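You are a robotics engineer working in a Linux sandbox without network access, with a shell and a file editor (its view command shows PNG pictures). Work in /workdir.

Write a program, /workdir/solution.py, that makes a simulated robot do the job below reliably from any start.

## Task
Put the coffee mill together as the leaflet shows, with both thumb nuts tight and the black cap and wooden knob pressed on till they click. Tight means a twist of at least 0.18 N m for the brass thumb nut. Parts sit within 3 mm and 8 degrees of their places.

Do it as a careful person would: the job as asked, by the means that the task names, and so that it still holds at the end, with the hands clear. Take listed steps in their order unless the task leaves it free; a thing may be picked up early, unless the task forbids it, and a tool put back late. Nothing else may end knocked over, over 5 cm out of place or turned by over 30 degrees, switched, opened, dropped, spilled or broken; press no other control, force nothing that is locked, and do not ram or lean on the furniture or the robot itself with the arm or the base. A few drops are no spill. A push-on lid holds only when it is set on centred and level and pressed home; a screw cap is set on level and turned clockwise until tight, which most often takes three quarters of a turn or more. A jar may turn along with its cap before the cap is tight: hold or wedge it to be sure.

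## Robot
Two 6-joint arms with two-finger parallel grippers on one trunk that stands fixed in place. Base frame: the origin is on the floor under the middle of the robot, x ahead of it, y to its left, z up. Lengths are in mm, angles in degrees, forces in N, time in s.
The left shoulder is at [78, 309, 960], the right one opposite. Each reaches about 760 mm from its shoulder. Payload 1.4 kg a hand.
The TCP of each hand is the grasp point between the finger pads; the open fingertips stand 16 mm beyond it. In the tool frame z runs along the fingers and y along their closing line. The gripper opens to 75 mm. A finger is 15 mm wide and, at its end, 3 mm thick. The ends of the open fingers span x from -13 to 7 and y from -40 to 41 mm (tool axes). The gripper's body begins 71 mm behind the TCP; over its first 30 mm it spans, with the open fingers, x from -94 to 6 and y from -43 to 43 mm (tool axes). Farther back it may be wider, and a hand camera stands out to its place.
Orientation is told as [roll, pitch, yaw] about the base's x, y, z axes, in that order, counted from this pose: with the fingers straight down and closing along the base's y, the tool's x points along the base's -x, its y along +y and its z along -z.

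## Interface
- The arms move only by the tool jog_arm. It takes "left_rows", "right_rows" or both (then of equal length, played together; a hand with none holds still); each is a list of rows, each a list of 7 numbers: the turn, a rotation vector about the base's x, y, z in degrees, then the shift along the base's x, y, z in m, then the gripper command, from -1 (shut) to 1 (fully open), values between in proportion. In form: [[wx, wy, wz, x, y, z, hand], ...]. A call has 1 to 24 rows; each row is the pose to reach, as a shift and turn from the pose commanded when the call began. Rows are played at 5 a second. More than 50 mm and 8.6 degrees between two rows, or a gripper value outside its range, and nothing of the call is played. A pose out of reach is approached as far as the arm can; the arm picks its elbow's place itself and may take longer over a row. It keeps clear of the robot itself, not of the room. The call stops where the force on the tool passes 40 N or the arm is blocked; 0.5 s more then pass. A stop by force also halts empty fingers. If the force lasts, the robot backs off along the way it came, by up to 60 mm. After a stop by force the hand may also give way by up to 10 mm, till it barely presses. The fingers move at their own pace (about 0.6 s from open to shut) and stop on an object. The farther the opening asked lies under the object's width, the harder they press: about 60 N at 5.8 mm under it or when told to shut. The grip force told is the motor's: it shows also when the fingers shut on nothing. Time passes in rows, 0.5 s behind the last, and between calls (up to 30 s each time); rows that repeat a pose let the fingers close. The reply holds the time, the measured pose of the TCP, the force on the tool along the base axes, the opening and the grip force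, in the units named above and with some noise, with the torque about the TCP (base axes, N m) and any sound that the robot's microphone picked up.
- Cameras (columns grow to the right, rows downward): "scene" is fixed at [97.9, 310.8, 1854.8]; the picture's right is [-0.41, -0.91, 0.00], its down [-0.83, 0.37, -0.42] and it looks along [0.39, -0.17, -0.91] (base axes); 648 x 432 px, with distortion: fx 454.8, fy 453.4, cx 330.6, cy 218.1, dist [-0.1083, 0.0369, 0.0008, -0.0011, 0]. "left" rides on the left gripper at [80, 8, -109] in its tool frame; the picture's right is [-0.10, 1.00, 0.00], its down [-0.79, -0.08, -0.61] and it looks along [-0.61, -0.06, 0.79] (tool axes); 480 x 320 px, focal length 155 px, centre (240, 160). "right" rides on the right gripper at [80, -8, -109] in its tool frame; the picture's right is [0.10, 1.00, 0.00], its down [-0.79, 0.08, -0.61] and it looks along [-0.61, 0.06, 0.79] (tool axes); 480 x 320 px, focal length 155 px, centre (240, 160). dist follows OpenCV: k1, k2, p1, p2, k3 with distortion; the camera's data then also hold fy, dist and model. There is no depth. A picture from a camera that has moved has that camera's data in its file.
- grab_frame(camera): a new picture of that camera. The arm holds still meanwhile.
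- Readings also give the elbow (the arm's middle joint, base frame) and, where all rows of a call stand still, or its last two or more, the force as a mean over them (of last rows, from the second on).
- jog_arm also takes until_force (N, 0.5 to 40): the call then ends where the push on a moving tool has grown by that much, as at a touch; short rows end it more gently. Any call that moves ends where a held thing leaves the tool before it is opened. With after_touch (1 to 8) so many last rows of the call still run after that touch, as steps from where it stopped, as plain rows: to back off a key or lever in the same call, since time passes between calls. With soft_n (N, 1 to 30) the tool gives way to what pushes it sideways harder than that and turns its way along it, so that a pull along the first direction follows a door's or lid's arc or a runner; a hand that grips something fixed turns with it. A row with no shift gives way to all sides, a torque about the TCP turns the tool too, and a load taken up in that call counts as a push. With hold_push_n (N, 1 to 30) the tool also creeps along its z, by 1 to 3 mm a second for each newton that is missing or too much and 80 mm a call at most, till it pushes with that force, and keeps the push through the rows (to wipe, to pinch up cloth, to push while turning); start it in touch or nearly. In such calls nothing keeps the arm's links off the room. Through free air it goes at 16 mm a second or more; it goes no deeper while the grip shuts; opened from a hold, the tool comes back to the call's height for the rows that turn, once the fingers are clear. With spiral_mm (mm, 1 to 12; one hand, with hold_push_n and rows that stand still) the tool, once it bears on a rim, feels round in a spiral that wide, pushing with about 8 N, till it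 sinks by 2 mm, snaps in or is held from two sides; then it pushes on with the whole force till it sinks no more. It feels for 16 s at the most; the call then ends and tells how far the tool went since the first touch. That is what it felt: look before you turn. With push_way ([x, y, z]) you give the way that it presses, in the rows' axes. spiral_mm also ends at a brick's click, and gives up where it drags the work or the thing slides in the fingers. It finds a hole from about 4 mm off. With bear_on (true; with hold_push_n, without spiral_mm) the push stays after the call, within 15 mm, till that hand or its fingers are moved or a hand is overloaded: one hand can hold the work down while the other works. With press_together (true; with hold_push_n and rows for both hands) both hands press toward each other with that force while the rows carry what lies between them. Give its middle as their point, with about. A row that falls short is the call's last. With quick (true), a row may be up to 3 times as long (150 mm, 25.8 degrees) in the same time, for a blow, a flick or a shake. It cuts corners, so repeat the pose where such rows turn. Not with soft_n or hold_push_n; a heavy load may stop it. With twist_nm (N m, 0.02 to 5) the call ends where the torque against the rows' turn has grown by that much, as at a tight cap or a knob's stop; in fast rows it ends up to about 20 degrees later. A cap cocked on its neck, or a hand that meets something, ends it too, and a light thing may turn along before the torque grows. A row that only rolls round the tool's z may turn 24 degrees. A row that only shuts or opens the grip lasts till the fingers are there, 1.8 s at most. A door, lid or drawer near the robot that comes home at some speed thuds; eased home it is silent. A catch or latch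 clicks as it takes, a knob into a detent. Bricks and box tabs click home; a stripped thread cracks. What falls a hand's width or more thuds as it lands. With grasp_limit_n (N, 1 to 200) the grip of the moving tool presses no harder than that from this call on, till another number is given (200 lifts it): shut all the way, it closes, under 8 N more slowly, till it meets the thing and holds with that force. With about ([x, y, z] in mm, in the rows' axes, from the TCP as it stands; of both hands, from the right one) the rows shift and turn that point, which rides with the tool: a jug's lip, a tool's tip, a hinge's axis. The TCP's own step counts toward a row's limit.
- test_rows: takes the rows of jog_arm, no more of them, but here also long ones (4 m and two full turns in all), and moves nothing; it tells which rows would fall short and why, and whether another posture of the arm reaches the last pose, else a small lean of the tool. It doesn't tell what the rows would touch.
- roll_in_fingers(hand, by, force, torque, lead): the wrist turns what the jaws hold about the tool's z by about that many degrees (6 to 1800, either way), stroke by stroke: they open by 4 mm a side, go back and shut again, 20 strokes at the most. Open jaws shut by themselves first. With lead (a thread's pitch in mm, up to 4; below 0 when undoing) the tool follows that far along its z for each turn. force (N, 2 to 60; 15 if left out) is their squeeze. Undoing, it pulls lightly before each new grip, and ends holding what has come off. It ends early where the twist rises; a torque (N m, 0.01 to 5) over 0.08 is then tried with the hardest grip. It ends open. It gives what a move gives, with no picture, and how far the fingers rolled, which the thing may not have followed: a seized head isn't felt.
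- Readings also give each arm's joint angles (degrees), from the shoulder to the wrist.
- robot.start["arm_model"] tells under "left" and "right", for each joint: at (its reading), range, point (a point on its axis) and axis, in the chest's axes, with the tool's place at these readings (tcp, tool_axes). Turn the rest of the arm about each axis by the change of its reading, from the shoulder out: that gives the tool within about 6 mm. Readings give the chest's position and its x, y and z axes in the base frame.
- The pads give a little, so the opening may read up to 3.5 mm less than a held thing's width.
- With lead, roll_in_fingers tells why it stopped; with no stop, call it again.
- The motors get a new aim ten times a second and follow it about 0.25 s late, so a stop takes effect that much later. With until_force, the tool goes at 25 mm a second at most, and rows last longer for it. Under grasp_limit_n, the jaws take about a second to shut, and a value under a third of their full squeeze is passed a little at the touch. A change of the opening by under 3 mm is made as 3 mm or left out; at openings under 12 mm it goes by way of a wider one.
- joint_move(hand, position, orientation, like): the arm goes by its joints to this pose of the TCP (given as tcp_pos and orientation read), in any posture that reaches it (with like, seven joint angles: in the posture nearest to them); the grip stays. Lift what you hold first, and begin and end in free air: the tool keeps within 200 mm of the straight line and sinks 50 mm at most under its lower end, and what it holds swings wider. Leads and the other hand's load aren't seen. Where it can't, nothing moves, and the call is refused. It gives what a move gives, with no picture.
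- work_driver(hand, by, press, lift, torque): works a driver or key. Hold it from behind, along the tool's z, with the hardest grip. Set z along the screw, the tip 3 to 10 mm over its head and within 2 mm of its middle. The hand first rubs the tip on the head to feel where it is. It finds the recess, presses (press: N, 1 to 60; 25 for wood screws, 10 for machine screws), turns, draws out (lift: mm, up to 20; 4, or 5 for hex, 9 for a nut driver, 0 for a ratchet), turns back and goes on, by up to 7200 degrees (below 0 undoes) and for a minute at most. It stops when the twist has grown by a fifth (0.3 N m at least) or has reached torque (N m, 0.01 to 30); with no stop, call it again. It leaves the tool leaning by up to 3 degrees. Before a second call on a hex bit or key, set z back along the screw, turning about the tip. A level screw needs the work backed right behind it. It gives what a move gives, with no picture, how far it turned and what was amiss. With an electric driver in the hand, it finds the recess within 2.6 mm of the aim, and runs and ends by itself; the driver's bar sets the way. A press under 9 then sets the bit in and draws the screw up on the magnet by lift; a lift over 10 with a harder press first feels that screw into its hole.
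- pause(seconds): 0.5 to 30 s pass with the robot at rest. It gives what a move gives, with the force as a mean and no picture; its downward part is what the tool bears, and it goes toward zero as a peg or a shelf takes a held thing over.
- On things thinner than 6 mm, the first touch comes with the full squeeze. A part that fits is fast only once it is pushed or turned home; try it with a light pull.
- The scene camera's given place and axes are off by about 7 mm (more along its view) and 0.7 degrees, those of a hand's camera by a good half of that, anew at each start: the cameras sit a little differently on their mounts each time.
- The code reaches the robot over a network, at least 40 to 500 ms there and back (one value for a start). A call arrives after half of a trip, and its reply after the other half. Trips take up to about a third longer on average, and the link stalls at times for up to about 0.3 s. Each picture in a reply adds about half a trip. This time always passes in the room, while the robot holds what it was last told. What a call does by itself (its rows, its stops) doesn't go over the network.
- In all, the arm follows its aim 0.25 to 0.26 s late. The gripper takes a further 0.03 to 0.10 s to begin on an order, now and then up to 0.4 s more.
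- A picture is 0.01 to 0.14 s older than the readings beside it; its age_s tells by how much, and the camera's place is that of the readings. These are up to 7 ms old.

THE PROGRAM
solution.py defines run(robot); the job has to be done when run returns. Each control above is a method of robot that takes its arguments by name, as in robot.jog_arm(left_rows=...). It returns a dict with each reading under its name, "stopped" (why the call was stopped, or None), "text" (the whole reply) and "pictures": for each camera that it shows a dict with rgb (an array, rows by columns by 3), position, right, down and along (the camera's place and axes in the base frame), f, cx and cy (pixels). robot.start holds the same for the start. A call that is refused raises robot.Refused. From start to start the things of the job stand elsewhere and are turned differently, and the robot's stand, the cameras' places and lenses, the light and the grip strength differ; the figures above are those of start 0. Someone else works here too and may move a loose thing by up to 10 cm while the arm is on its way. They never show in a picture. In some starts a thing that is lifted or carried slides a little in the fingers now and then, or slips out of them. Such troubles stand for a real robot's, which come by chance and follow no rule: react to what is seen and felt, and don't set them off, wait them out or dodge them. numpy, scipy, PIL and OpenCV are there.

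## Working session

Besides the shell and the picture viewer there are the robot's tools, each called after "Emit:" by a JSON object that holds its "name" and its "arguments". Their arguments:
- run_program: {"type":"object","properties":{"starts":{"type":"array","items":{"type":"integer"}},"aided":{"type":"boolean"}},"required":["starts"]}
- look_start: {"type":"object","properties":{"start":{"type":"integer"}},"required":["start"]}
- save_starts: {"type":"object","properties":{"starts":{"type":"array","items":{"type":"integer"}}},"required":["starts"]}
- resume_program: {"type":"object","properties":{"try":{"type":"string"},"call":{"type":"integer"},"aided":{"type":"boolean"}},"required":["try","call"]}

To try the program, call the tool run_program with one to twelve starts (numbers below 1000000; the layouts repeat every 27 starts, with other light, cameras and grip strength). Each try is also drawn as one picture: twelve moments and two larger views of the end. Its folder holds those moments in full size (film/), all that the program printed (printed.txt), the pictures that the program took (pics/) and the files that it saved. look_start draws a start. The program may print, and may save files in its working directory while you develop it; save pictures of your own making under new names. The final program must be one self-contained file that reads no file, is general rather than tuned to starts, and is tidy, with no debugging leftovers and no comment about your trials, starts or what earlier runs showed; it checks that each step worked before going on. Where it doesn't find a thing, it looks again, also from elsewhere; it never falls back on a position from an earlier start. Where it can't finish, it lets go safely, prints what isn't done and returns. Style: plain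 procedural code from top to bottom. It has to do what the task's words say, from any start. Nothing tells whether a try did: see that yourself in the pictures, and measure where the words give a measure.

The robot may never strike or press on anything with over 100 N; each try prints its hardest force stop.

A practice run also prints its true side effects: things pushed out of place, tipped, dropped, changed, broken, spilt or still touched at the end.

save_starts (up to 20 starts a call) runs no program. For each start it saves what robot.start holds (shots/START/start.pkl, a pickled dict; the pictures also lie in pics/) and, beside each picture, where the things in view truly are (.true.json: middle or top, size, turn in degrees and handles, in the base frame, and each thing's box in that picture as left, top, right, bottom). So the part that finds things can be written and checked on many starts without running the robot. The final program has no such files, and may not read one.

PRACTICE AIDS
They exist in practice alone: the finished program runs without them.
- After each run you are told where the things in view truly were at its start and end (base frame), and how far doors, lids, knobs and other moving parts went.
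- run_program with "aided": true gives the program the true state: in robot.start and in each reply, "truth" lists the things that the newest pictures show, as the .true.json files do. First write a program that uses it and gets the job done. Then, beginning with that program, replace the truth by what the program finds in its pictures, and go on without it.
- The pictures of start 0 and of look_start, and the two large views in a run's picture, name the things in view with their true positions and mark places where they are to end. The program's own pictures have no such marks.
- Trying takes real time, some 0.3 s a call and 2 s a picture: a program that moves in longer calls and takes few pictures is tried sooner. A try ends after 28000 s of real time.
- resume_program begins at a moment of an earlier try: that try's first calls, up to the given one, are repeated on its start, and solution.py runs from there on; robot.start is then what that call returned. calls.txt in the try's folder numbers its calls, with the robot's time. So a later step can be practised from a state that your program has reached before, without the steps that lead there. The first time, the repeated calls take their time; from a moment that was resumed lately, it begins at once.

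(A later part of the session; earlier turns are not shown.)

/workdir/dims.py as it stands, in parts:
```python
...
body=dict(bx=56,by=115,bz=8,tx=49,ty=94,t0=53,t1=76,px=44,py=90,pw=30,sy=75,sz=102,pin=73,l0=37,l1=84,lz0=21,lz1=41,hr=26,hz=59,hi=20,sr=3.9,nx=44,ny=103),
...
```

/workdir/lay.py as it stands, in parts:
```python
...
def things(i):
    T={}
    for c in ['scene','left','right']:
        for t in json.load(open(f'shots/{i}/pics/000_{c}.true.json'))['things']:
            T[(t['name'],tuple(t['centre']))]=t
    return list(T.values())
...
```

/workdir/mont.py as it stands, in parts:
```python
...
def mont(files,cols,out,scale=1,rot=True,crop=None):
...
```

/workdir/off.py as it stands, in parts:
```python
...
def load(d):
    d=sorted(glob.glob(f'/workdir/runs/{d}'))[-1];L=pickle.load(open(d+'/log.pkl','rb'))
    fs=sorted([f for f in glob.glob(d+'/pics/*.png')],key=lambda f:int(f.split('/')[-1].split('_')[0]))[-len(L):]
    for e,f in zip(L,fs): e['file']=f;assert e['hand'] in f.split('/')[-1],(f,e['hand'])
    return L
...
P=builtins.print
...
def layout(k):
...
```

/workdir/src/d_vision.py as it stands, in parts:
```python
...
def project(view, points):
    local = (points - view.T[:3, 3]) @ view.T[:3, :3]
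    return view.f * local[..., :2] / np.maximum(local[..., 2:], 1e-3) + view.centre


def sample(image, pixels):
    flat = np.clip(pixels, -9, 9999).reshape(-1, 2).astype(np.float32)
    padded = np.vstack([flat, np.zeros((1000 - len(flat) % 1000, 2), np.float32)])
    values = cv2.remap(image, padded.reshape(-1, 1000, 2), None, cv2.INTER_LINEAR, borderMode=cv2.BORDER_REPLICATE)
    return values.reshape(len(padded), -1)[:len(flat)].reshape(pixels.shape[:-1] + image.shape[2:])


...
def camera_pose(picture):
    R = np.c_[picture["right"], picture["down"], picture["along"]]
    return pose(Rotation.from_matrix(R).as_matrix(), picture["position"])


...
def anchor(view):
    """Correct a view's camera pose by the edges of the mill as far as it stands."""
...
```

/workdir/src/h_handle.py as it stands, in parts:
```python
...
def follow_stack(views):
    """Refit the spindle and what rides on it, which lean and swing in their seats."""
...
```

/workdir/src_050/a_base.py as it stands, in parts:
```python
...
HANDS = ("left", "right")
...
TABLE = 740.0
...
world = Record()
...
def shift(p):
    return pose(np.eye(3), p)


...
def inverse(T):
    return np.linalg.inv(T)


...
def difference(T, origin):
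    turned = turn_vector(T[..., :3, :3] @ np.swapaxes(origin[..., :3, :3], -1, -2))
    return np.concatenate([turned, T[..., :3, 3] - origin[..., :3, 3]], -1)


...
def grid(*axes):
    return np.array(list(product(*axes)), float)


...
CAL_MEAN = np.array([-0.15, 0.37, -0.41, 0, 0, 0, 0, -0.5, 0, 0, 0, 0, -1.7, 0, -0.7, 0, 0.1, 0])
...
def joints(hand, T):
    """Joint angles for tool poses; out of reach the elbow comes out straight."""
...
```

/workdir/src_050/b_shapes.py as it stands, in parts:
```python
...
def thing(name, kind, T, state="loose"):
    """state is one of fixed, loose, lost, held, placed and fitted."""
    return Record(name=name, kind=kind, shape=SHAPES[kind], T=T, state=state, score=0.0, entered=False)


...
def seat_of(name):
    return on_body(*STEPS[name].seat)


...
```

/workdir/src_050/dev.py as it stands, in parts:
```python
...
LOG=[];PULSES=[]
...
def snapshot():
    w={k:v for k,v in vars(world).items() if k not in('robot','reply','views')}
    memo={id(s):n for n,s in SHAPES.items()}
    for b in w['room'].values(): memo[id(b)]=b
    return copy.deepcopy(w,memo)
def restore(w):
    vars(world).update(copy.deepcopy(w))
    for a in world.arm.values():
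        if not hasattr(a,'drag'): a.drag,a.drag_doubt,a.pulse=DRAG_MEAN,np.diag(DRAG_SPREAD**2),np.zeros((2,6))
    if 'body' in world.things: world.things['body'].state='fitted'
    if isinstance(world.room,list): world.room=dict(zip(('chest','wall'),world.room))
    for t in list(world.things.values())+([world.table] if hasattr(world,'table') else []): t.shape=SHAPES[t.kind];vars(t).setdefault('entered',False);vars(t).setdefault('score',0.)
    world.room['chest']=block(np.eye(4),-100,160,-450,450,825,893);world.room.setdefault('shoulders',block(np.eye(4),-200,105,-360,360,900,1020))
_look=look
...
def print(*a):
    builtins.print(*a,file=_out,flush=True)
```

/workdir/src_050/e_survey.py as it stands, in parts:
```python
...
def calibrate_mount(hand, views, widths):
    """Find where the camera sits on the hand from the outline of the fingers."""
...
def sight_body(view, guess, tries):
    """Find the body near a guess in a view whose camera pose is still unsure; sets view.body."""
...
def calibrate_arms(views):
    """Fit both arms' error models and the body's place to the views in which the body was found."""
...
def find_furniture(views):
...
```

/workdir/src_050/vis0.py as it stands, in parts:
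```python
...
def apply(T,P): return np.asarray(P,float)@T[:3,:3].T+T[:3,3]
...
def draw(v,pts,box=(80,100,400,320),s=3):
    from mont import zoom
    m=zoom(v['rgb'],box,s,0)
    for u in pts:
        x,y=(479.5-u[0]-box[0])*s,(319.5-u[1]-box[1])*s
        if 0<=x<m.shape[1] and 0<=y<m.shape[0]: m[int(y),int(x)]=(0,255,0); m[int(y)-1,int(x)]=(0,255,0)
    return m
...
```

View /workdir/v/a.png

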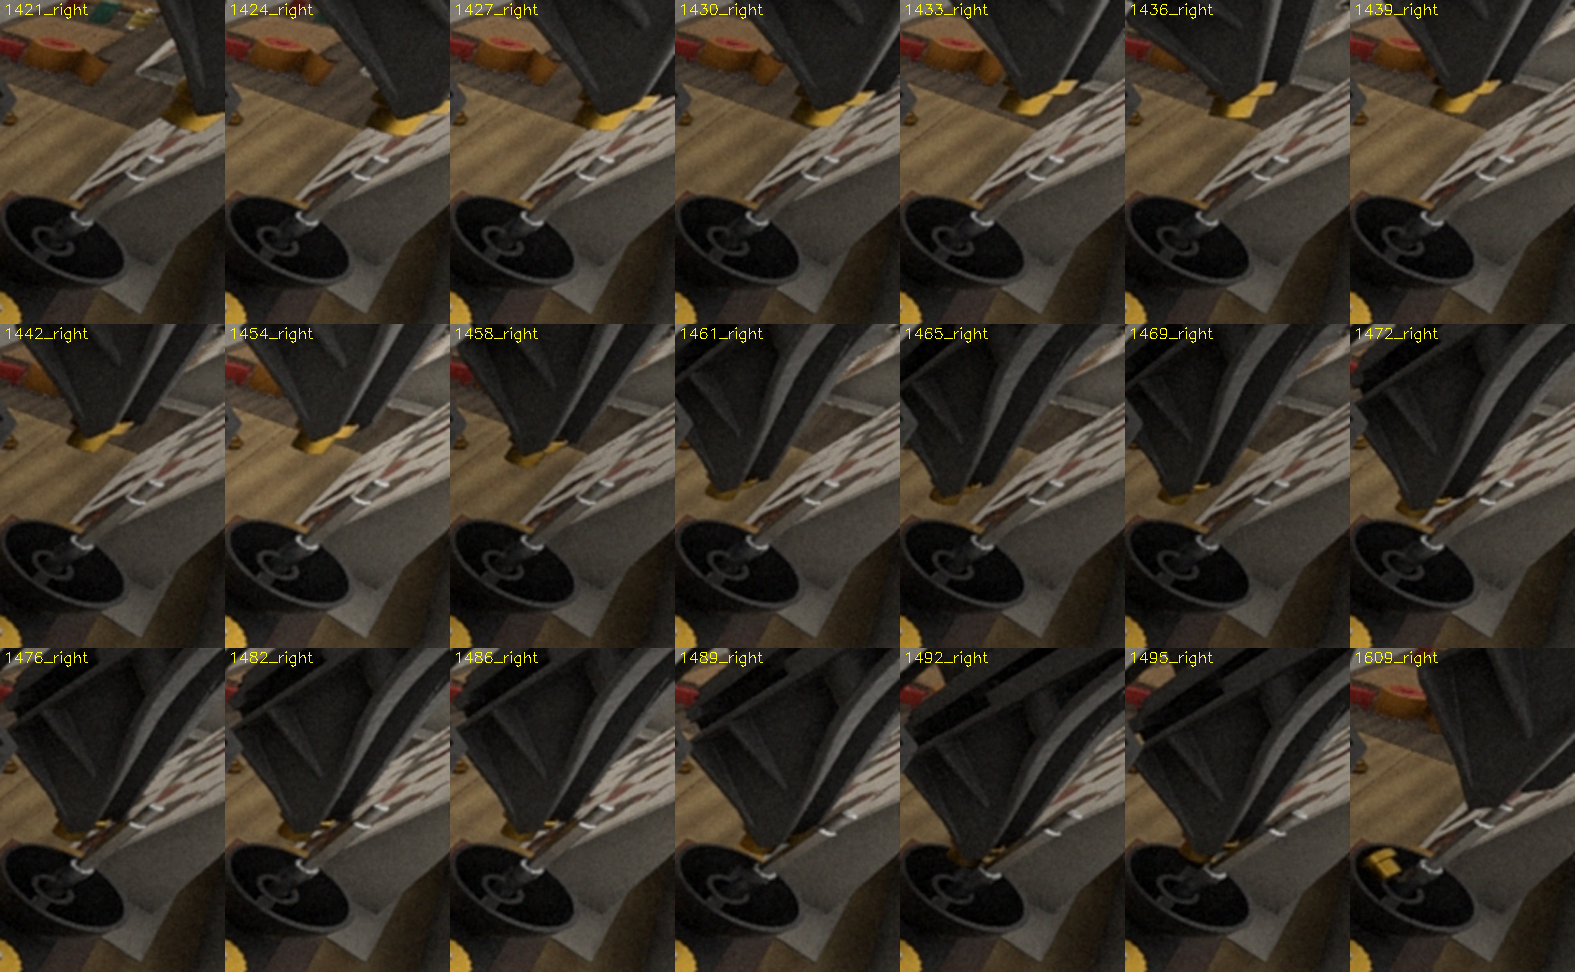

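```bash
cd /workdir; cat src/f_find.py src/g_plan.py
```

```text
# ---------------------------------------------------------------- finding the parts

RED, BRASS, BEECH, GREY, PLAIN, UNSEEN = range(6)
COLOURS = {"lid": RED, "hopper": GREY, "drawer": BEECH, "crank": GREY, "dial": BRASS, "ring": GREY,
           "knob": BEECH, "spindle": GREY, "cap": GREY, "left nut": BRASS, "right nut": BRASS, "bush": BRASS}
LAYERS, CELL = (3, 9, 15, 24, 34), 4.0


def colour_labels(view):
    """The colour of each pixel; grey counts only in front of the table, as wall and leaflet are grey too."""
    _, red, yellow = np.moveaxis(view.tone - world.arm[view.hand].table_tone, -1, 0)
    red = red - 0.6 * yellow
    grey = (yellow < -0.045) & (np.abs(red) < 0.06)
    over_table = np.zeros(grey.shape, np.uint8)
    for value, item in ((1, world.table), (0, world.things["leaflet"])):
        points = points_of(item)
        points = points[(points - view.T[:3, 3]) @ view.T[:3, 2] > 10]
        if len(points):
            cv2.fillConvexPoly(over_table, cv2.convexHull(project(view, points).astype(np.int32)), value)
    unseen = (view.mask > 0) | grey & (cv2.erode(over_table, np.ones((9, 9))) == 0)
    return np.select([unseen, grey, red > 0.3, (yellow > 0.14) & (red < 0.03), (red > 0.028) & (red < 0.15)],
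                     [UNSEEN, GREY, RED, BRASS, BEECH], PLAIN)


def colour_shares(views, points):
    """For each point and colour, the share of the views that show that colour there."""
    votes = np.zeros((len(points), UNSEEN + 1))
    for view in views:
        eye, labels = view.T[:3, 3], colour_labels(view)
        column, row = np.clip(project(view, points).round(), 0, np.array(labels.shape[::-1]) - 1).astype(int).T
        seen = np.flatnonzero(labels[row, column] != UNSEEN)
        seen = seen[~hidden_by(world.things["body"], points[seen], eye)]
        votes[seen, labels[row[seen], column[seen]]] += (250 / np.linalg.norm(points[seen] - eye, axis=1)) ** 3
    return votes / (votes.sum(1, keepdims=True) + 0.05)


def on_table(turn_spread, shift_spread):
    return firmness(np.array([0.01, 0.01, turn_spread]), np.array([shift_spread, shift_spread, 0.3]))


def colour_cover(item, shares):
    """For each cell of the table, how well a colour fills the item there and stays out of its surroundings."""
    reach = int((item.shape.radius + np.linalg.norm(item.shape.middle[:2])) / CELL) + 3
    around = grid(LAYERS, *[CELL * np.arange(-reach, reach + 1)] * 2)[:, [1, 2, 0]]
    gap = distance_to(item, around).reshape(len(LAYERS), 2 * reach + 1, -1)
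    shell = (gap.min(0) > 4) & (gap.min(0) < 12) & (gap < 12)
    pattern = np.float32((gap < 0) / (gap < 0).sum() - shell / shell.sum())
    return sum(cv2.filter2D(s, -1, p, borderType=cv2.BORDER_CONSTANT) for s, p in zip(shares, pattern)).ravel()


def edge_cover(views, item, places):
    """For each cell of the table, how well the item's outline there meets the pictures' edges."""
    cover, tiles = np.zeros(len(places)), (places // 100 + 0.5) * [100, 100, 0]
    for tile in np.unique(tiles, axis=0):
        there, inside = thing(item.name, item.kind, world.table.T @ shift(tile) @ item.T), (tiles == tile).all(1)
        moves = world.table.T @ shift(places[inside]) @ item.T @ inverse(there.T)
        cover[inside] = sweep(best_views(views, there, 4), there, moves)
    return cover


def gap_around(part):
    """Distance from a part to the nearest other thing."""
    return min(distance_to(item, points_of(part)[::4]).min() for item in world.things.values() if item.name != part.name)


def likeliest(views, name, shares, places, fallen):
    """The part where its colour and its outline agree best with the views."""
    kind, options = name.split()[-1], []
    poses = resting_poses(kind, LEANS[kind][:None if fallen else 1])
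    covers = np.array([colour_cover(thing(name, kind, T), shares) for T in poses])
    if kind == "spindle":  # It mirrors its surroundings, so its colour tells little.
        covers = covers / 4 + [1.5 * edge_cover(views, thing(name, kind, T), places) for T in poses]
    span = 4 + 0.15 * SHAPES[kind].radius
    shifts = grid(*[np.arange(-span, span, 2.5)] * 2, [0])
    while len(options) < 4 and covers.max() > max([0.15] + [2 * p.evidence - 1 for p in options]):
        near = np.linalg.norm(places - places[covers.max(0).argmax()], axis=1) < 35
        guesses = []
        for T, cover in zip(poses, covers[:, near]):
            if cover.max() > 0.8 * covers.max():
                part = thing(name, kind, world.table.T @ shift(places[near][cover.argmax()]) @ T)
                chosen = guesses[0].views if guesses else best_views(views, part, 4)
                scores = sweep(chosen, part, shift(shifts))
                part.T = shift(shifts[scores.argmax()]) @ part.T
                guesses.append(Record(part=part, views=chosen, cover=cover.max(), score=scores.max()))
        guesses = sorted(guesses, key=lambda g: -g.score)[:4]
        for g in guesses:
            fit(g.views, g.part, on_table(8, 8))
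            g.part.evidence = (g.cover / 2 + g.part.score) * (g.part.seen > 25 and gap_around(g.part) > -3)
        options.append(max((g.part for g in guesses), key=lambda p: p.evidence))
        covers[:, near] = 0
    return max(options, key=lambda p: p.evidence, default=None)


def hole_evidence(views, knob):
    """Positive where the views show a dark spot at the end of the knob that is taken to be its hole."""
    evidence = 0.0
    for view in views:
        eye = apply(inverse(knob.T), view.T[:3, 3])
        seen = Record(**vars(knob))
        if unit(eye)[2] < -0.2 and fit([view], seen, firmness(1, 2)) > 0.15:
            hole, face = (apply(seen.T, circle(radius, [0, 0, 0])[:, :3]) for radius in (1.5, 8))
            if not sample(view.mask, project(view, face)).any() and not any(
                    hidden_by(t, face, view.T[:3, 3]).any() for t in world.things.values() if t.kind != "knob"):
                dark, bright = (np.median(sample(view.tone, project(view, p))[:, 0]) for p in (hole, face))
                evidence += (bright - dark - 0.11) * (380 * eye[2] / (eye @ eye)) ** 2
    return evidence


def front_evidence(views, drawer):
    """How well the views show the drawer's outline, and brass where its pull is taken to be."""
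    fit(best_views(views, drawer, 8), drawer, on_table(8, 8))
    pull = apply(drawer.T, grid((-62, -58), (-4, 0, 4), (18, 22, 26)))
    return drawer.score + colour_shares(views, pull)[:, BRASS].mean() / 2


def turned_round(part):
    flip = pose(about(1, 180), 2 * part.shape.middle) if part.kind == "knob" else pose(about(2, 180), [-7, 0, 0])
    return Record(**{**vars(part), "T": part.T @ flip})


def choose_end(views, part, margin=0.0):
    """The knob and the drawer look much alike from both ends; tell whether the part had to be turned round."""
    evidence, turned = {"knob": hole_evidence, "drawer": front_evidence}.get(part.kind), turned_round(part)
    wrong = evidence and evidence(views, turned) > evidence(views, Record(**vars(part))) + margin
    if wrong:
        part.T = turned.T
    return wrong


def find_parts(views, fallen):
    """Add to the known things those of the missing parts that the views show."""
    xs, ys = np.arange(-250, 150, CELL), np.arange(-600, 600, CELL)
    places = grid(xs, ys, [0])
    floor = apply(world.table.T, places)
    shares = colour_shares(views, np.vstack([floor + z * UP for z in LAYERS]))
    shares = np.float32(np.split(shares, len(LAYERS)))
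    shares[:, behind_leaflet(floor)] = 0
    known = list(world.things.values())
    for name in [name for name in COLOURS if name not in world.things]:
        while known:
            shares[:, distance_to(known.pop(), floor[:, None] + np.outer(LAYERS, UP)).min(1) < 6] = 0
        part = likeliest(views, name, shares[..., COLOURS[name]].reshape(-1, len(xs), len(ys)), places, fallen)
        if part and part.evidence > 0.53 and part.score > 0.25:
            choose_end(views, part)
            world.things[name] = part
            known.append(part)


def look_for_parts(views, focus):
    """Look from more and more places till all parts are found."""
    for _ in range(4):
        if views:
            find_parts(views, fallen=focus is not world.table)
        missing = [name for name in COLOURS if name not in world.things]
        if not missing:
            return
        more_views(views, 3, focus)
    raise Trouble("not found: " + ", ".join(missing))


def tell_bush_from_nuts(views):
    """Of the three small brass parts, take the one that looks least like a nut for the bush."""
    names = "bush", "right nut", "left nut"
    pairs = [[thing(name, kind, world.things[name].T) for kind in ("bush", "nut")] for name in names]
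    for part in sum(pairs, []):
        search(best_views(views, part, 6), part, on_table(8, 8), (4, 4, 0), 2)
    (bush, _), *others = sorted(pairs, key=lambda pair: pair[1].score - pair[0].score)
    for name, part in zip(names, [bush] + sorted((nut for _, nut in others), key=lambda nut: nut.T[1, 3])):
        world.things[name].T = part.T


def survey():
    for hand in HANDS:
        park(hand)
    for offset in (0, 10, 20):
        views = first_views("left", offset) + first_views("right", offset)
        if sum(bool(view.body) for view in views) > 1:
            break
    else:
        raise Trouble("the mill's body is not found")
    calibrate_arms(views)
    find_furniture(views)
    more_views(views, 8, world.things["body"], calibrating=True)
    find_furniture(views)
    look_for_parts(views, world.table)
    tell_bush_from_nuts(views)


# ---------------------------------------------------------------- choosing grasps

AZIMUTHS, TILTS = np.arange(0, 360, 10), (-30, -15, 0, 10, 20, 28, 35, 42, 48, 55, 65)
FROM_ABOVE, FROM_BELOW, ALL_ROUND = range(-90, 91, 5), range(95, 270, 5), range(0, 360, 5)
ROUGH = 0.1  # The worth of a grip that serves only to move a part on the table or to set it upright.
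TIPPING = (15, -15, 103, -103)  # Leans from which a part that is let go tips toward upright.


def grip(width, pad, azimuths=AZIMUTHS, tilts=TILTS, bank=0, worth=1.0):
    """Rows of the width gripped, the pads' place (ahead, to the side, up), the fingers' direction and the worth."""
    return np.array([(width, *pad, azimuth, tilt, bank, worth) for azimuth, tilt in product(azimuths, tilts)])


def rough(width, pad, tilts=TILTS, azimuths=AZIMUTHS):
    return grip(width, pad, azimuths, tilts, worth=ROUGH)


GRIPS = {
    "drawer": [grip(54.8, (-26, 0, 30), [0]), grip(54.8, (10, 0, 30), [180]),
               grip(10.4, (0, 41.4, 42), [90]), grip(10.4, (0, -41.4, 42), [270]),
               rough(54.8, (0, 0, 20), ALL_ROUND, [0, 180]),
               rough(3.3, (0, -37.8, 42), FROM_ABOVE[6:-6], [90]), rough(3.3, (0, 37.8, 42), FROM_ABOVE[6:-6], [270])]
    + [rough(3.2, (ahead, side, 40), TILTS, [0, 180]) for ahead, side in product((-20, 0, 20), (25.8, -25.8))],
    "ring": [grip(49.8, (0, 0, 18)), rough(49.8, (0, 0, 14), FROM_ABOVE), rough(49.8, (0, 0, 3), FROM_BELOW)],
    "spindle": [grip(11.4, (0, 0, 62)), grip(9.6, (0, 0, 102)),
                rough(11.4, (-3, 0, 45), range(40, 121, 5)), rough(11.4, (3, 0, 45), range(-120, -39, 5))],
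    "hopper": [grip(27.0, (0, 0, 37), AZIMUTHS[np.abs(wrap(AZIMUTHS, 180)) <= 30], TILTS[2:-2])]
    + [grip(3.2, (0, side, 46), AZIMUTHS[np.abs(wrap(AZIMUTHS, 180)) <= 60], worth=0.11) for side in (38.3, -38.3)]
    + [rough(3.2, (0, side, 48), FROM_ABOVE, [90, 270]) for side in (38.3, -38.3)],
    "nut": [grip(29.4, (0, 0, 16)), rough(29.4, (0, 0, 14), FROM_ABOVE), rough(29.4, (0, 0, 3.5), FROM_BELOW)],
    "bush": [grip(26.4, (0, 0, 19)), rough(26.4, (0, 0, 16), FROM_ABOVE), rough(17.8, (0, 0, -1.5), FROM_BELOW[8:-8])],
    "lid": [grip(29.6, (0, 0, 23)), rough(70, (0, 0, -6), FROM_BELOW[6:-6])],
    "dial": [grip(23.8, (0, 0, 21)), rough(47.4, (0, 0, 9), FROM_ABOVE), rough(47.4, (0, 0, 1), FROM_BELOW)],
    "crank": [grip(23.0, (0, 0, 18.5), AZIMUTHS[3::6]), rough(23.0, (0, 0, 17), FROM_ABOVE[6:-6], [90, 270])]
    + [rough(15.6, (ahead, 0, 11), TILTS, [0 if ahead > 0 else 180]) for ahead in (-60, -35, 35, 60)]
    + [grip(5, (ahead, -3, 2.5), [0 if ahead > 0 else 180], TILTS, 90, ROUGH) for ahead in (-45, 45)],
    "cap": [grip(25.6, (0, 0, 15.5)), rough(25.6, (0, 0, 13), FROM_ABOVE), rough(25.6, (0, 0, 4), FROM_BELOW)],
    "knob": [grip(27.8, (0, 0, 22), tilts=range(-120, 121, 10)),
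             grip(27.8, (0, 0, 20), tilts=range(130, 231, 10), worth=0.5),
             grip(39.1, (0, 0, 19.5), ALL_ROUND, [0], 90, ROUGH)],
}
WEIGHTS = {"drawer": 0.7, "ring": 1.1, "spindle": 1.05, "hopper": 2.3, "nut": 0.6, "bush": 0.25, "lid": 0.6,
           "dial": 1.4, "crank": 1.2, "cap": 0.15, "knob": 0.2}


def grasps(kind):
    """Tool poses in the part's frame; grasps of one family are alike but for the part's symmetry."""
    rows = np.vstack(GRIPS[kind])
    width, pad, (azimuth, tilt, bank, worth) = rows[:, 0], rows[:, 1:4], rows[:, 4:].T
    family = np.unique(np.c_[pad, azimuth % SYMMETRY.get(kind, 10), tilt], axis=0, return_inverse=True)[1].ravel()
    T = pose(about(2, azimuth)) @ pose(about(0, bank) @ pointing(0, tilt), pad) @ shift(-PAD)
    return Record(T=T, width=width, family=family, worth=worth)


def opening_for(width):
    return min(width + 16, 75)


def ease(hand, paths, opening, ignore=()):
    """How well the arm can pass along each of the paths (n, k, 4, 4): up to 1, and below 0 where it cannot."""
    merit = np.minimum(1, (joint_room(hand, paths).min(1) - 2) / 14)
    for T in np.moveaxis(paths, 1, 0):
        able = merit > 0
        if able.any():
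            gap = clearance(hand, T[able], opening, ignore=ignore, other_arm=False)
            merit[able] = np.minimum(merit[able], (gap - 6) / 8)
    return merit * np.maximum(1 - np.abs(joints(hand, paths[:, 0])[:, 3:] - [40, 0, 0]).sum(1) / 400, 0.1)


def grasp_ease(part, options, poses, ignore=()):
    """Ease of each grasp for each hand, with the part at each of the poses in turn."""
    merit, paths = np.full((2, len(options.T)), -1.0), poses @ options.T[:, None]
    for (k, hand), width in product(enumerate(HANDS), set(options.width)):
        chosen = (np.abs(paths[:, 0, 2, 1]) < 0.16) & (options.width == width)
        if part.kind in ("spindle", "crank"):
            centres, radii = balls(hand, options.T, width)
            away = np.linalg.norm(centres - options.T[:, None, :3, 3], axis=2) > 55
            chosen &= ~(away & (distance_to(thing("", part.kind, np.eye(4)), centres) < radii + 1))[:, :-5].any(1)
        merit[k, chosen] = ease(hand, paths[chosen], opening_for(width), [part.name, *ignore])
    return merit


def lifting(T):
    return raised(T, np.array([0, 25, 55]))


def easiest_pick(part, without=()):
    """The ease of the easiest grasp of a part, were some other parts not there, and the balls round that hand."""
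    options = grasps(part.kind)
    merit = grasp_ease(part, options, lifting(part.T), [item.name for item in without])
    k, best = np.unravel_index(merit.argmax(), merit.shape)
    centres, radii = balls(HANDS[k], lifting(part.T) @ options.T[best], opening_for(options.width[best]))
    return Record(ease=merit.max(), centres=centres, radii=radii)


def in_the_way(part):
    """The loose parts that keep the hands from a part."""
    free = easiest_pick(part, loose_parts())
    if easiest_pick(part).ease >= min(free.ease, 0.3):
        return []
    return [item for item in loose_parts() if (distance_to(item, free.centres) - free.radii).min() < 10]


def shut_in_later(part):
    """Whether a part will be hard to get at once those before it are on the mill."""
    now, earlier = world.things, list(STEPS)[:list(STEPS).index(part.name)]
    world.things = {**now, **{name: thing(name, now[name].kind, seat_of(name), "fitted") for name in earlier}}
    later, world.things = easiest_pick(part, loose_parts()), now
    return later.ease < 0.3


def free_spots(part, count, leans):
    """Poses on the front of the table, away from everything, at which a part can be put down."""
    poses = np.array([resting_poses(part.kind, [angle])[0] for angle in leans])
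    places = chance.uniform([-225, -520, 0], [-40, 520, 0], (2000, 3))
    spots = world.table.T @ pose(about(2, chance.choice(AZIMUTHS, 2000)), places) @ chance.choice(poses, 2000)
    points = apply(spots, part.shape.edges[::8, :3])
    others = [t for t in world.things.values() if t is not part] + list(world.room.values())
    others += [world.drawer_lane] * (world.things["drawer"].state != "fitted" and part.name != "drawer")
    gap = np.min([distance_to(item, points).min(1) for item in others], 0)
    edge = apply(inverse(world.table.T), points)[..., 0].min(1) + 245 - 50 * upset(part.kind, spots)
    gap = np.minimum(gap, 2 * edge)
    return spots[np.argsort(-np.minimum(gap, 30), kind="stable")[:np.clip((gap > 18).sum(), 5, count)]]


def plan(part, poses, aside=False):
    """The first move of the easiest way to bring a part to the poses, by way of the table if need be or if aside.

    Gives the hand, the grasp's width, the tool's pose in the part's frame, the part's next pose and whether
    that is the first of the poses.
    """
    options = grasps(part.kind)
    members = options.family == np.arange(options.family.max() + 1)[:, None]

    def node(path, worth=options.worth):
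        merit = np.where(members, grasp_ease(part, options, path)[:, None] * worth, -1)
        return Record(T=path[0], merit=merit.max(2).ravel(), grasp=merit.argmax(2).ravel(), worth=1.0)

    def best_next(here, nodes):
        worth = np.array([np.clip(np.minimum(here.merit, n.merit), 0, 1) * n.worth for n in nodes])
        worth *= [1 + (here.merit + n.merit) / 1e3 for n in nodes]
        k, choice = np.unravel_index(worth.argmax(), worth.shape)
        return worth.max(), nodes[k], choice

    start, goal, spots = node(lifting(part.T)), node(poses, options.worth * (options.worth > ROUGH)), []
    if aside or part.state == "loose" and best_next(start, [goal])[0] < min(start.merit.max(), goal.merit.max(), 0.6) / 2:
        leans = LEANS[part.kind] + TIPPING if upset(part.kind, part.T) else LEANS[part.kind][:1]
        spots = [node(lifting(T)) for T in free_spots(part, 30 + 20 * len(leans), leans)]
        for spot in spots:
            spot.worth = 0.3 * best_next(spot, [goal])[0] + 1e-9
        for spot in 2 * spots:
            spot.worth = max(spot.worth, 0.3 * best_next(spot, spots)[0])
    worth, end, choice = best_next(start, [goal] * (not aside) + spots)
    if worth <= 0 or goal.merit.max() <= 0 and not aside:
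        raise Trouble(f"the {part.name} or its place cannot be reached")
    grasp = options.T[start.grasp[choice]]
    return Record(hand=HANDS[choice // len(members)], width=options.width[start.grasp[choice]], grasp=grasp,
                  info="%.2g %.2f %.2f w %d lean %.0f>%.0f" % (worth, start.merit.max(), goal.merit.max(), options.width[start.grasp[choice]], lean(part.T), lean(end.T)),  #D
                  goal=end.T @ options.T[end.grasp[choice]] @ inverse(grasp), direct=end is goal)
```

```bash
cd /workdir; cat runs/052_start202/printed.txt; python -c "
from mont import *
import glob
d='runs/052_start202/pics/'
fs=sorted(glob.glob(d+'*.png'),key=lambda f:int(f.split('/')[-1].split('_')[0]))
print(len(fs))
mont(fs[-48:],8,'v/a.png',0.42)
"
```

```text
Trouble: the left arm was stopped: stopped in row 8 (left hand): the held thing left the tool; the commanded pose is now the measured one
Trouble: the spindle is not where it was expected
Trouble: the spindle is not where it was expected
Trouble: the spindle or its place cannot be reached
Trouble: the spindle or its place cannot be reached
Trouble: the spindle or its place cannot be reached
Trouble: the spindle or its place cannot be reached
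Trouble: the spindle or its place cannot be reached
Trouble: the spindle or its place cannot be reached
Trouble: the spindle or its place cannot be reached
Giving up: the spindle or its place cannot be reached
Not fitted: drawer, ring, spindle, hopper, left nut, right nut, bush, lid, dial, crank, cap, knob
87
```

View /workdir/v/a.png

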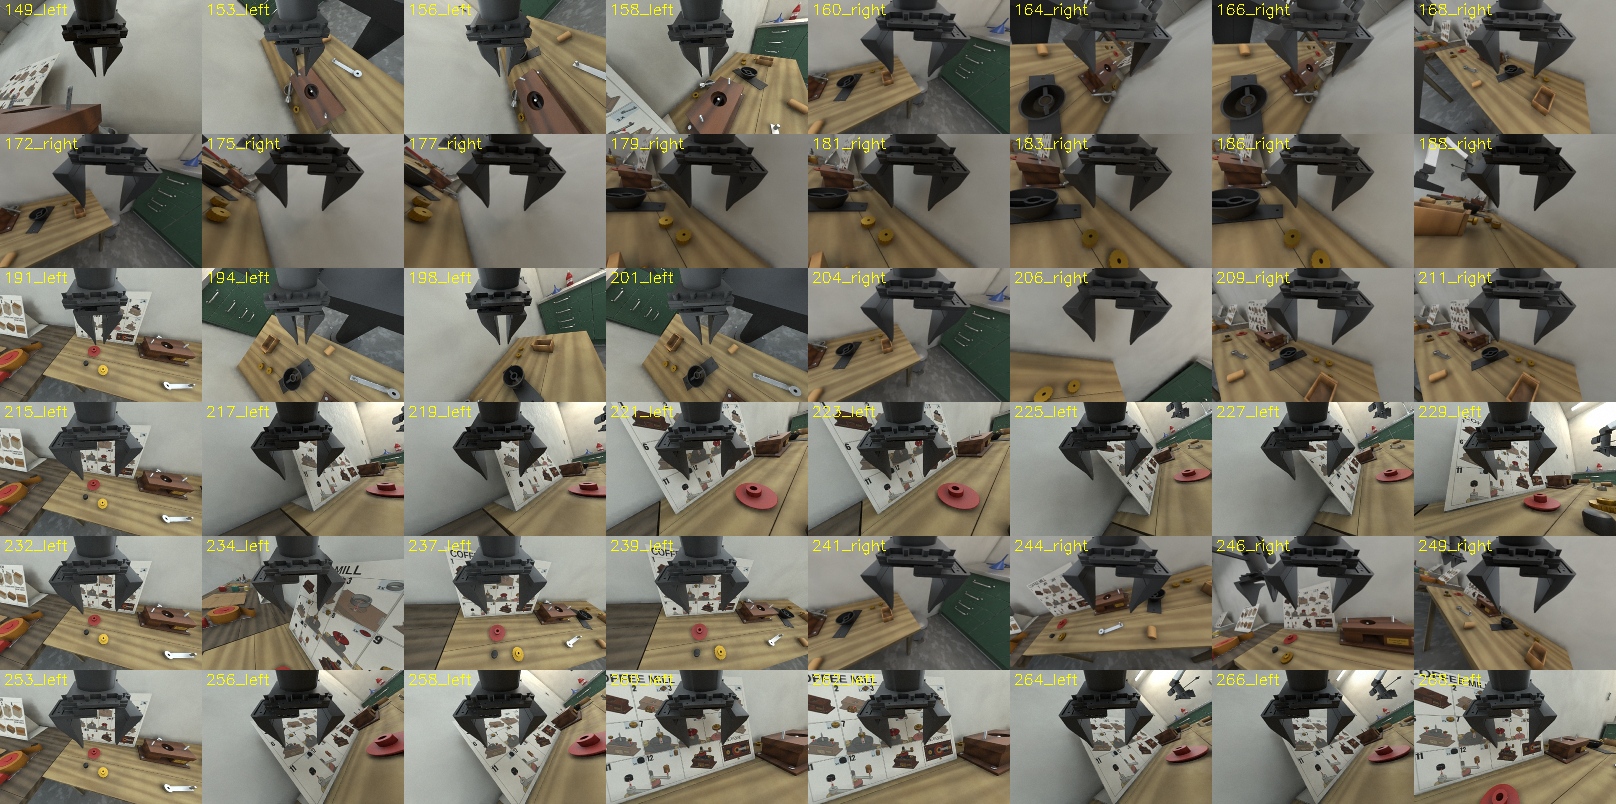

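```bash
cd /workdir; python -c "
from mont import *
import glob
d='runs/052_start202/pics/'
fs=sorted(glob.glob(d+'*.png'),key=lambda f:int(f.split('/')[-1].split('_')[0]))
print([f.split('/')[-1] for f in fs[-58:-44]])
mont(fs[-50:-44],3,'v/a.png',1.1)
"; sed -n 125,150p runs/052_start202/calls.txt | tr '\n' ';'; cat src/e_survey.py | sed -n '/def more_views/,$p'
```

```text
['090_left.png', '098_left.png', '117_right.png', '120_right.png', '122_right.png', '125_right.png', '127_right.png', '129_right.png', '131_right.png', '134_right.png', '149_left.png', '153_left.png', '156_left.png', '158_left.png']
125 304.9 s jog_arm;126 305.0 s grab_frame;127 309.5 s jog_arm;128 309.6 s grab_frame;129 314.0 s jog_arm;130 314.2 s grab_frame;131 320.0 s jog_arm;132 322.8 s jog_arm;133 322.9 s grab_frame;134 324.8 s jog_arm;135 325.0 s grab_frame;136 330.3 s jog_arm;137 330.4 s grab_frame;138 335.8 s jog_arm;139 367.2 s jog_arm;140 367.3 s grab_frame;141 372.9 s jog_arm;142 375.3 s jog_arm;143 375.4 s grab_frame;144 376.9 s jog_arm;145 377.0 s grab_frame;146 380.4 s jog_arm;147 380.5 s grab_frame;148 382.0 s jog_arm;149 382.1 s grab_frame;150 385.5 s jog_arm;def more_views(views, count, focus, calibrating=False):
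    """Add views of what has been seen least, chiefly around focus; for calibrating, of the body from new postures."""
    body = world.things["body"]
    cells = apply(world.table.T, grid(np.arange(-235, 130, 25), np.arange(-575, 590, 25), [10]))
    cells = cells[~behind_leaflet(cells) & (distance_to(body, cells) > 15)]
    weights = np.where(distance_to(focus, cells) < 90, 3 if focus is body else 30, 1)
    corners = apply(body.T, grid((-60, 60), (-100, 0, 100), [BODY_TOP + 2]))
    world.room["unknown"] = block(world.table.T, -260, 150, -900, 900, 0, 140)
    for hand in HANDS:
        T, sample_view = high_poses(hand), look(hand)
        cameras = T @ camera_mount(hand, world.arm[hand].cal)
        shown = sharpness(sample_view, cameras, cells)
        body_shown = np.sqrt(sharpness(sample_view, cameras, corners)).mean(1)
        for _ in range(count):
            cover = sum(sharpness(v, v.T[None], cells)[0] for v in views)
            gain = (np.exp(-cover) - np.exp(-cover - shown)) @ weights
            if calibrating:
                postures = [sample_view.q] + [v.q for v in views if v.hand == hand]
                gain += 3 * body_shown ** 2 * np.linalg.norm(joints(hand, T)[:, None] - postures, axis=2).min(1) ** 0.5
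            travel(hand, *T[np.argsort(-gain)])
            views.append(look(hand))
            if calibrating:
                sight_body(views[-1], body.T, 12)
                calibrate_arms(views)
        park(hand)
    del world.room["unknown"]
```

View /workdir/v/a.png

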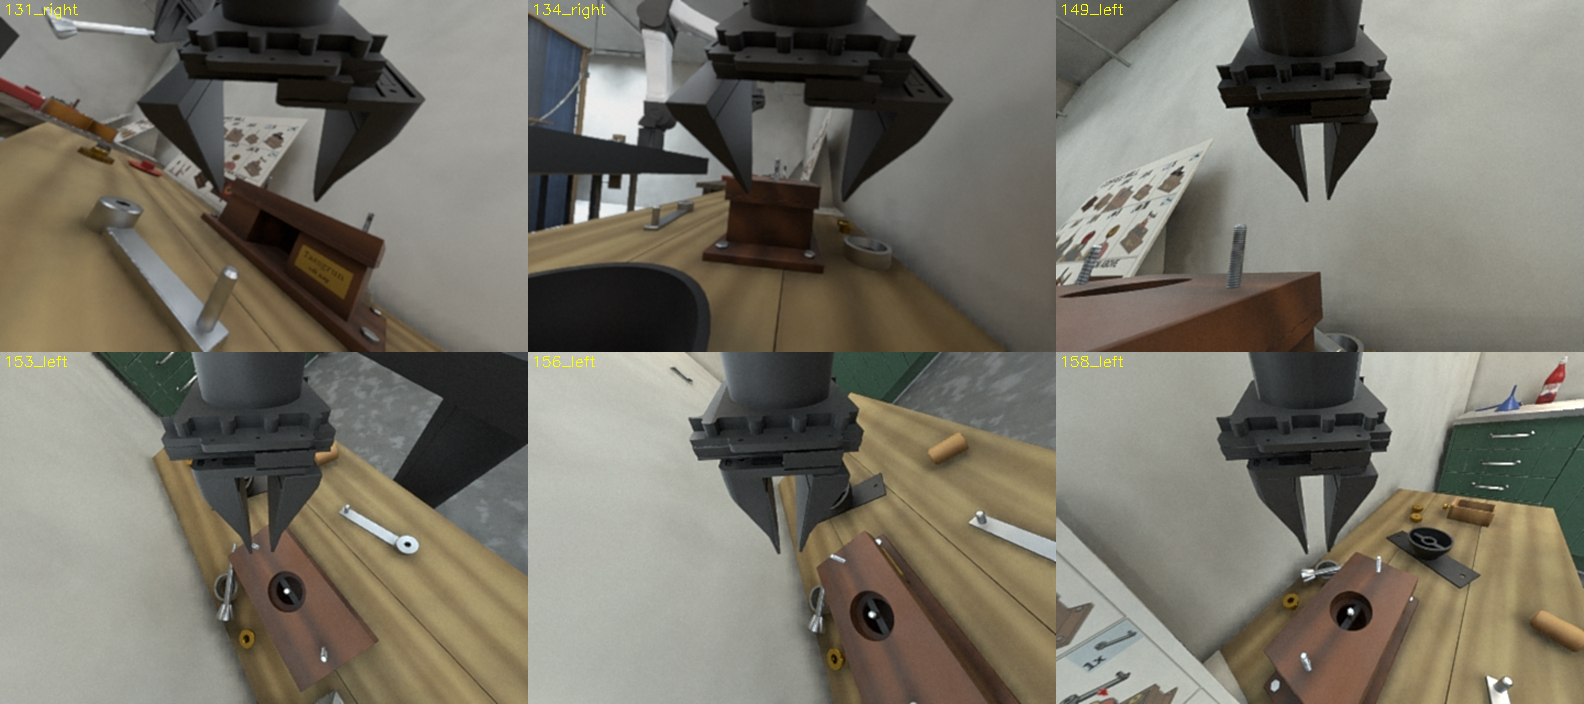

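```bash
cd /workdir; sed -n '1,/def more_views/p' src/e_survey.py; cat runs/052_start200/pics/1424_right.json; ls runs/052_start200/pics | grep png | sort -n | head -40 | tr '\n' ' '
```

```text
# ---------------------------------------------------------------- calibration

def calibrate_mount(hand, views, widths):
    """Find where the camera sits on the hand from the outline of the fingers."""
    arm, seen = world.arm[hand], []
    for view, width in zip(views, widths):
        lines = [(c + [0, width / 2, 0]) * [1, s, 1] for c in (FINGER_OUTER, FINGER_INNER) for s in (1, -1)]
        camera = Record(**{**vars(view), "T": arm.told_mount})
        seen.append((camera, in_picture(camera, np.vstack([line(a, b) for c in lines for a, b in zip(c, c[1:])]))))
    shifts = grid(*[np.arange(-12, 12.1, 1.5)] * 3)
    offset = shifts[np.argmax(sum(edge_response(v, project(v, e.points + shifts[:, None]), e.normals) @ e.weights
                                  for v, e in seen))]
    for reach in (3, 3, 2, 2, 2, 2):
        H, b, _ = map(sum, zip(*[edge_terms(v, e, e.points + offset, 0, reach) for v, e in seen]))
        offset = offset + np.linalg.solve(H[3:, 3:] + np.eye(3), b[3:])
    arm.mount = shift(-offset) @ arm.told_mount


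def sight_body(view, guess, tries):
    """Find the body near a guess in a view whose camera pose is still unsure; sets view.body."""
    middle = apply(guess, SHAPES["body"].middle)
    ray = middle - view.T[:3, 3]
    side = unit(np.cross(ray, UP))
    shifts = grid(*[np.arange(-8, 9)] * 2) @ [side, unit(np.cross(ray, side))] * np.linalg.norm(ray) / 120
    guesses = []
    for spread in np.linspace(0, 1.3, tries):
        change = pose(turn(chance.normal(0, [2, 2, 5]) * spread), middle + ray * chance.normal(0, 0.07) * spread)
        seen = thing("body", "body", change @ shift(-middle) @ guess)
        scores = sweep([view], seen, shift(shifts))
        seen.T, seen.score = shift(shifts[np.argmax(scores)]) @ seen.T, scores.max()
        guesses.append(seen)
    seen = max(sorted(guesses, key=lambda g: -g.score)[:2 + tries // 10],
               key=lambda g: fit([view], g, firmness(5, 40), (4, 4, 3, 3, 3, 2, 2, 2, 2)))
    view.body = seen if seen.score > 0.38 and seen.seen > 150 else None


def calibrate_arms(views):
    """Fit both arms' error models and the body's place to the views in which the body was found."""
    n, terms = len(CAL_MEAN), {}
    for view in views:
        if view.body and view.body.score > 0.75 * np.median(
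                [v.body.score for v in views if v.body and v.hand == view.hand]):
            swung = lever(view.body.T, view.T)
            spread = swung @ inverse(view.body.firm + 1e-3 * np.eye(6)) @ swung.T + inverse(firmness(0.12, 0.5))
            terms.setdefault(view.hand, []).append(
                (view.q, view.slack, inverse(view.body.T) @ view.T, np.linalg.cholesky(inverse(spread))))
    terms = {hand: [np.array(column) for column in zip(*rows)] for hand, rows in terms.items()}

    def unpack(x):
        cals = {hand: CAL_MEAN + CAL_SPREAD * x[k * n:(k + 1) * n] for k, hand in enumerate(HANDS)}
        return cals, pose(about(2, x[-1]), [10 * x[-3], 10 * x[-2], TABLE])

    def residuals(x):
        (cals, T), misses = unpack(x), [x[:2 * n]]
        for hand, (q, slack, cameras, scale) in terms.items():
            miss = difference(T @ cameras, true_pose(hand, cals[hand], q, slack) @ camera_mount(hand, cals[hand]))
            misses.append(np.einsum("ni,nij->nj", miss, scale).ravel())
        return np.concatenate(misses)

    start = np.r_[np.zeros(2 * n), np.median([v.body.T[:2, 3] for v in views if v.body], 0) / 10, 0]
    cals, T = unpack(least_squares(residuals, start, loss="soft_l1", f_scale=2, max_nfev=25, ftol=1e-4).x)
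    world.things["body"] = thing("body", "body", T, "fitted")
    for hand in HANDS:
        world.arm[hand].cal = cals[hand]
    for view in views:
        before = view.T
        place_camera(view)
        if view.body:
            view.body.T = view.T @ inverse(before) @ view.body.T


def start_up(robot):
    world.robot, world.things, world.arm, world.heard = robot, {}, {}, ""
    world.room = {"chest": block(np.eye(4), -100, 160, -450, 450, 825, 893),
                  "shoulders": block(np.eye(4), -100, 105, -360, 360, 893, 1020)}
    for hand in HANDS:
        T = read_pose(robot.start, hand)
        mount = inverse(T) @ camera_pose(robot.start["pictures"][hand])
        world.arm[hand] = Record(q=joints(hand, T), slack=np.zeros(6), cal=CAL_MEAN, drag=DRAG_MEAN,
                                 drag_doubt=np.diag(DRAG_SPREAD ** 2), pulse=np.zeros((2, 6)), told_mount=mount,
                                 mount=mount, opening=75.0, load=None)
    take_readings(robot.start)
    hold_still()


# ---------------------------------------------------------------- survey

def first_views(hand, offset):
    """Look out from close to the trunk; learn the camera's mount and the table's colour, and find the body."""
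    arm, side, views, widths = world.arm[hand], 1 if hand == "left" else -1, [], []
    for azimuth, radius, tilt, arm.opening in ((20, 250, 18, 75), (-8, 250, 24, 30), (-30, 270, 32, 60)):
        place = SHOULDER[hand] + about(2, (azimuth - offset) * side) @ [radius, 0, 35]
        travel(hand, pose(pointing(0.7 * (azimuth - offset) * side, tilt + offset / 2), place))
        views.append(look(hand))
        widths.append(arm.width)
    park(hand)
    calibrate_mount(hand, views, widths)
    for view, arm.width in zip(views, widths):
        place_camera(view)
        mask_hands(view)
    pixels = project(views[1], grid(np.arange(330, 560, 12), np.arange(-300, 400, 12), [TABLE]))
    arm.table_tone = np.median(sample(views[1].tone, pixels[sample(views[1].mask, pixels) == 0]), 0)
    inside = grid(np.linspace(-45, 45, 5), np.linspace(-90, 90, 11), np.linspace(5, 72, 4))
    places = grid(np.arange(300, 850, 8), np.arange(-250, 400, 8), [TABLE])
    for view in views:
        d = view.tone - arm.table_tone
        m = (d[..., 1] > 0.06) & (d[..., 1] < 0.33) & (d[..., 0] < 0.03) & (d[..., 2] < d[..., 1] - 0.08)
        cover = sample(np.where(view.mask > 0, np.float32(0.3), m), project(view, places[:, None] + inside)).mean(1)
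        if cover.max() > 0.6:
            sight_body(view, shift(places[np.argmax(cover)]), 50)
    return views


def find_furniture(views):
    body = world.things["body"]
    world.table = thing("table", "table", body.T)
    search(views, world.table, firmness(np.array([0.01, 0.01, 1]), np.array([30, 30, 0.01])), (40, 60, 0), 4)
    world.drawer_lane = block(body.T, -165, -50, -42, 42, 0, 60)
    world.room["wall"] = block(world.table.T, 146, 300, -900, 900, 0, 700)
    leaflets = [thing("leaflet", "leaflet", body.T @ pose(about(2, yaw) @ about(1, 15), [0, 360, 0]), "fixed")
                for yaw in range(-12, 13, 4)]
    prior = firmness(np.array([0.3, 0.3, 3]), np.array([200, 200, 1]))
    views = best_views(views, leaflets[3], 6)
    world.things["leaflet"] = max(leaflets, key=lambda item: search(views, item, prior, (130, 180, 0), 5, 1))


def behind_leaflet(points):
    local = apply(inverse(world.things["leaflet"].T), points)
    return (local[:, 0] > 0) & (np.abs(local[:, 1]) < 210)


def high_poses(hand, n=900):
    """Random poses that keep well clear of everything."""
    azimuth, radius, height, tilt, side, roll = chance.uniform(
        (-65, 150, -45, -20, -25, -100), (65, 620, 50, 55, 25, 100), (n, 6)).T
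    T = pose(pointing(azimuth, tilt) @ about(0, side) @ about(2, roll),
             SHOULDER[hand] + about(2, azimuth)[:, :, 0] * radius[:, None] + np.outer(height, UP))
    T = T[joint_room(hand, T) > 6]
    return T[clearance(hand, T, world.arm[hand].opening) > 35]


def sharpness(view, cameras, points):
    """How well each of the camera poses would show each point, from 0 to 1."""
    local = apply(inverse(cameras), points)
    free = sample(view.mask, project(Record(**{**vars(view), "T": np.eye(4)}), local)) == 0
    for k, camera in enumerate(cameras):
        free[k] &= ~hidden_by(world.things["body"], points, camera[:3, 3])
    return free * np.minimum(1, (220 / np.linalg.norm(local, axis=2)) ** 2)


def more_views(views, count, focus, calibrating=False):
{"position": [500.3, -153.1, 1021.1], "right": [-0.6996, -0.7143, -0.0154], "down": [-0.5429, 0.5175, 0.6615], "along": [-0.4644, 0.4712, -0.7499], "f": 154.9, "cx": 240.0, "cy": 160.0, "age_s": 0.031}000_left.png 000_right.png 000_scene.png 007_left.png 010_left.png 012_left.png 016_right.png 019_right.png 021_right.png 024_left.png 027_left.png 029_left.png 033_left.png 036_left.png 039_left.png 041_left.png 044_left.png 048_left.png 052_right.png 056_right.png 062_right.png 064_right.png 067_right.png 069_right.png 072_right.png 076_right.png 081_right.png 087_left.png 089_left.png 091_left.png 096_left.png 099_left.png 109_right.png 111_right.png 113_right.png 119_right.png 123_left.png 126_right.png 127_left.png 129_right.png 
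```

```bash
cd /workdir; cat > re200.py <<'E'
from off import *
import json
d='runs/052_start200/pics/'
fs=sorted(glob.glob(d+'*.png'),key=lambda f:int(f.split('/')[-1].split('_')[0]))
F={int(f.split('/')[-1].split('_')[0]):f for f in fs}
def lk(n,width=None):
    f=F[n];h='left' if 'left' in f else 'right'
    p=json.load(open(f[:-3]+'json'));p['rgb']=cv2.imread(f)[:,:,::-1].copy();world.robot.pic=p
    a=world.arm[h];a.q=joints(h,camera_pose(p)@inverse(a.told_mount));a.slack=np.zeros(6)
    if width is not None: a.width=width
    import off
    v=off._look(h);v.rgb=p['rgb'];LOG.append({});v.i=len(LOG)-1;return v
if __name__=='__main__':
    P(layout(11) or layout(119), world.things['body'].T[:3,3])
    B=world.things['body'].T
    for h in HANDS: world.arm[h].cal=CAL_MEAN;world.arm[h].mount=world.arm[h].told_mount
    V=[]
    for h,ns in (('left',(7,10,12)),('right',(16,19,21))):
        vs=[lk(n,w) for n,w in zip(ns,(75,30,60))];calibrate_mount(h,vs,(75,30,60))
        vs=[lk(n,w) for n,w in zip(ns,(75,30,60))]
        px = project(vs[1], grid(np.arange(330, 560, 12), np.arange(-300, 400, 12), [TABLE]))
        world.arm[h].table_tone = np.median(sample(vs[1].tone, px[sample(vs[1].mask, px) == 0]), 0)
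        keep=world.things;world.things={}
        for v in vs:
            for o in grid((0,-30,30),(0,-30,30),[0]):
                sight_body(v,shift(o)@B,30)
                if v.body and v.body.score>0.45: break
            P(h,v.body and v.body.score)
        world.things=keep
        V+=vs
    world.things={k:world.things[k] for k in('body','leaflet')}
    calibrate_arms(V)
    for n in [27,29,33,36,39,41,44,48,56,62,64,67,69,72,76,81]:
        V.append(lk(n));sight_body(V[-1],world.things['body'].T,12);calibrate_arms(V);P(n,V[-1].body and round(V[-1].body.score,2),end='; ')
    P(world.things['body'].T[:3,3]);find_furniture(V)
    pickle.dump(snapshot(),open('v/w200.pkl','wb'))
E
python re200.py
```

```text
/workdir/runs/047_start11/w_survey.pkl [543.31  87.23 740.  ]
left 0.5062802110086972
left 0.4989489648803559
left 0.5358192691613332
right 0.49115653911996576
right 0.5029944719963312
right 0.493427995349852
27 0.49; 29 0.44; 33 0.45; 36 0.53; 39 0.48; 41 0.51; 44 0.55; 48 0.51; 56 0.48; 62 0.55; 64 0.5; 67 0.52; 69 0.53; 72 0.51; 76 0.5; 81 0.53; [542.09  87.63 740.  ]
```

```bash
cd /workdir; cat > t200.py <<'E'
from re200 import *
restore(pickle.load(open('v/w200.pkl','rb')));world.heard=''
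for n in ("drawer","ring","spindle","hopper","left nut","right nut"): world.things[n]=thing(n,n.split()[-1],seat_of(n),'fitted')
ims=[]
for n in (1420,1423,1426,1429,1432,1435,1438):
    lk(n+1,75);vs=[anchor(lk(n,24)),anchor(lk(n+1,75))]
    P([ (round(v.score,2),v.sure,difference(v.T,v.expected).round(1)) for v in vs])
    follow_stack(vs);s=world.things['spindle']
    if n in (1420,1426,1435):
        for v in vs: ims.append(draw(v,[s,world.things['hopper'],world.things['body']],3,around=apply(seat_of('spindle'),[0,0,70]),pad=80)[::-1,::-1].copy())
mont(ims[::2]+ims[1::2],3,'v/a.png',rot=False)
E
python t200.py
```

```text
[(np.float64(0.51), np.True_, array([ 0.1, -0.3,  0. ,  0.6,  1.6, -0.7])), (np.float64(0.51), np.True_, array([-0.4, -0.2, -0.3, -0.2,  0.3,  1.6]))]Traceback (most recent call last):
  File "/workdir/t200.py", line 8, in <module>
    follow_stack(vs);s=world.things['spindle']
    ~~~~~~~~~~~~^^^^
  File "/workdir/src/h_handle.py", line 263, in follow_stack
    stack = [item for item in map(world.things.get, ("spindle", "dial", "cap", "crank")) if item.state == "fitted"]
                                                                                            ^^^^^^^^^^
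AttributeError: 'NoneType' object has no attribute 'state'
```

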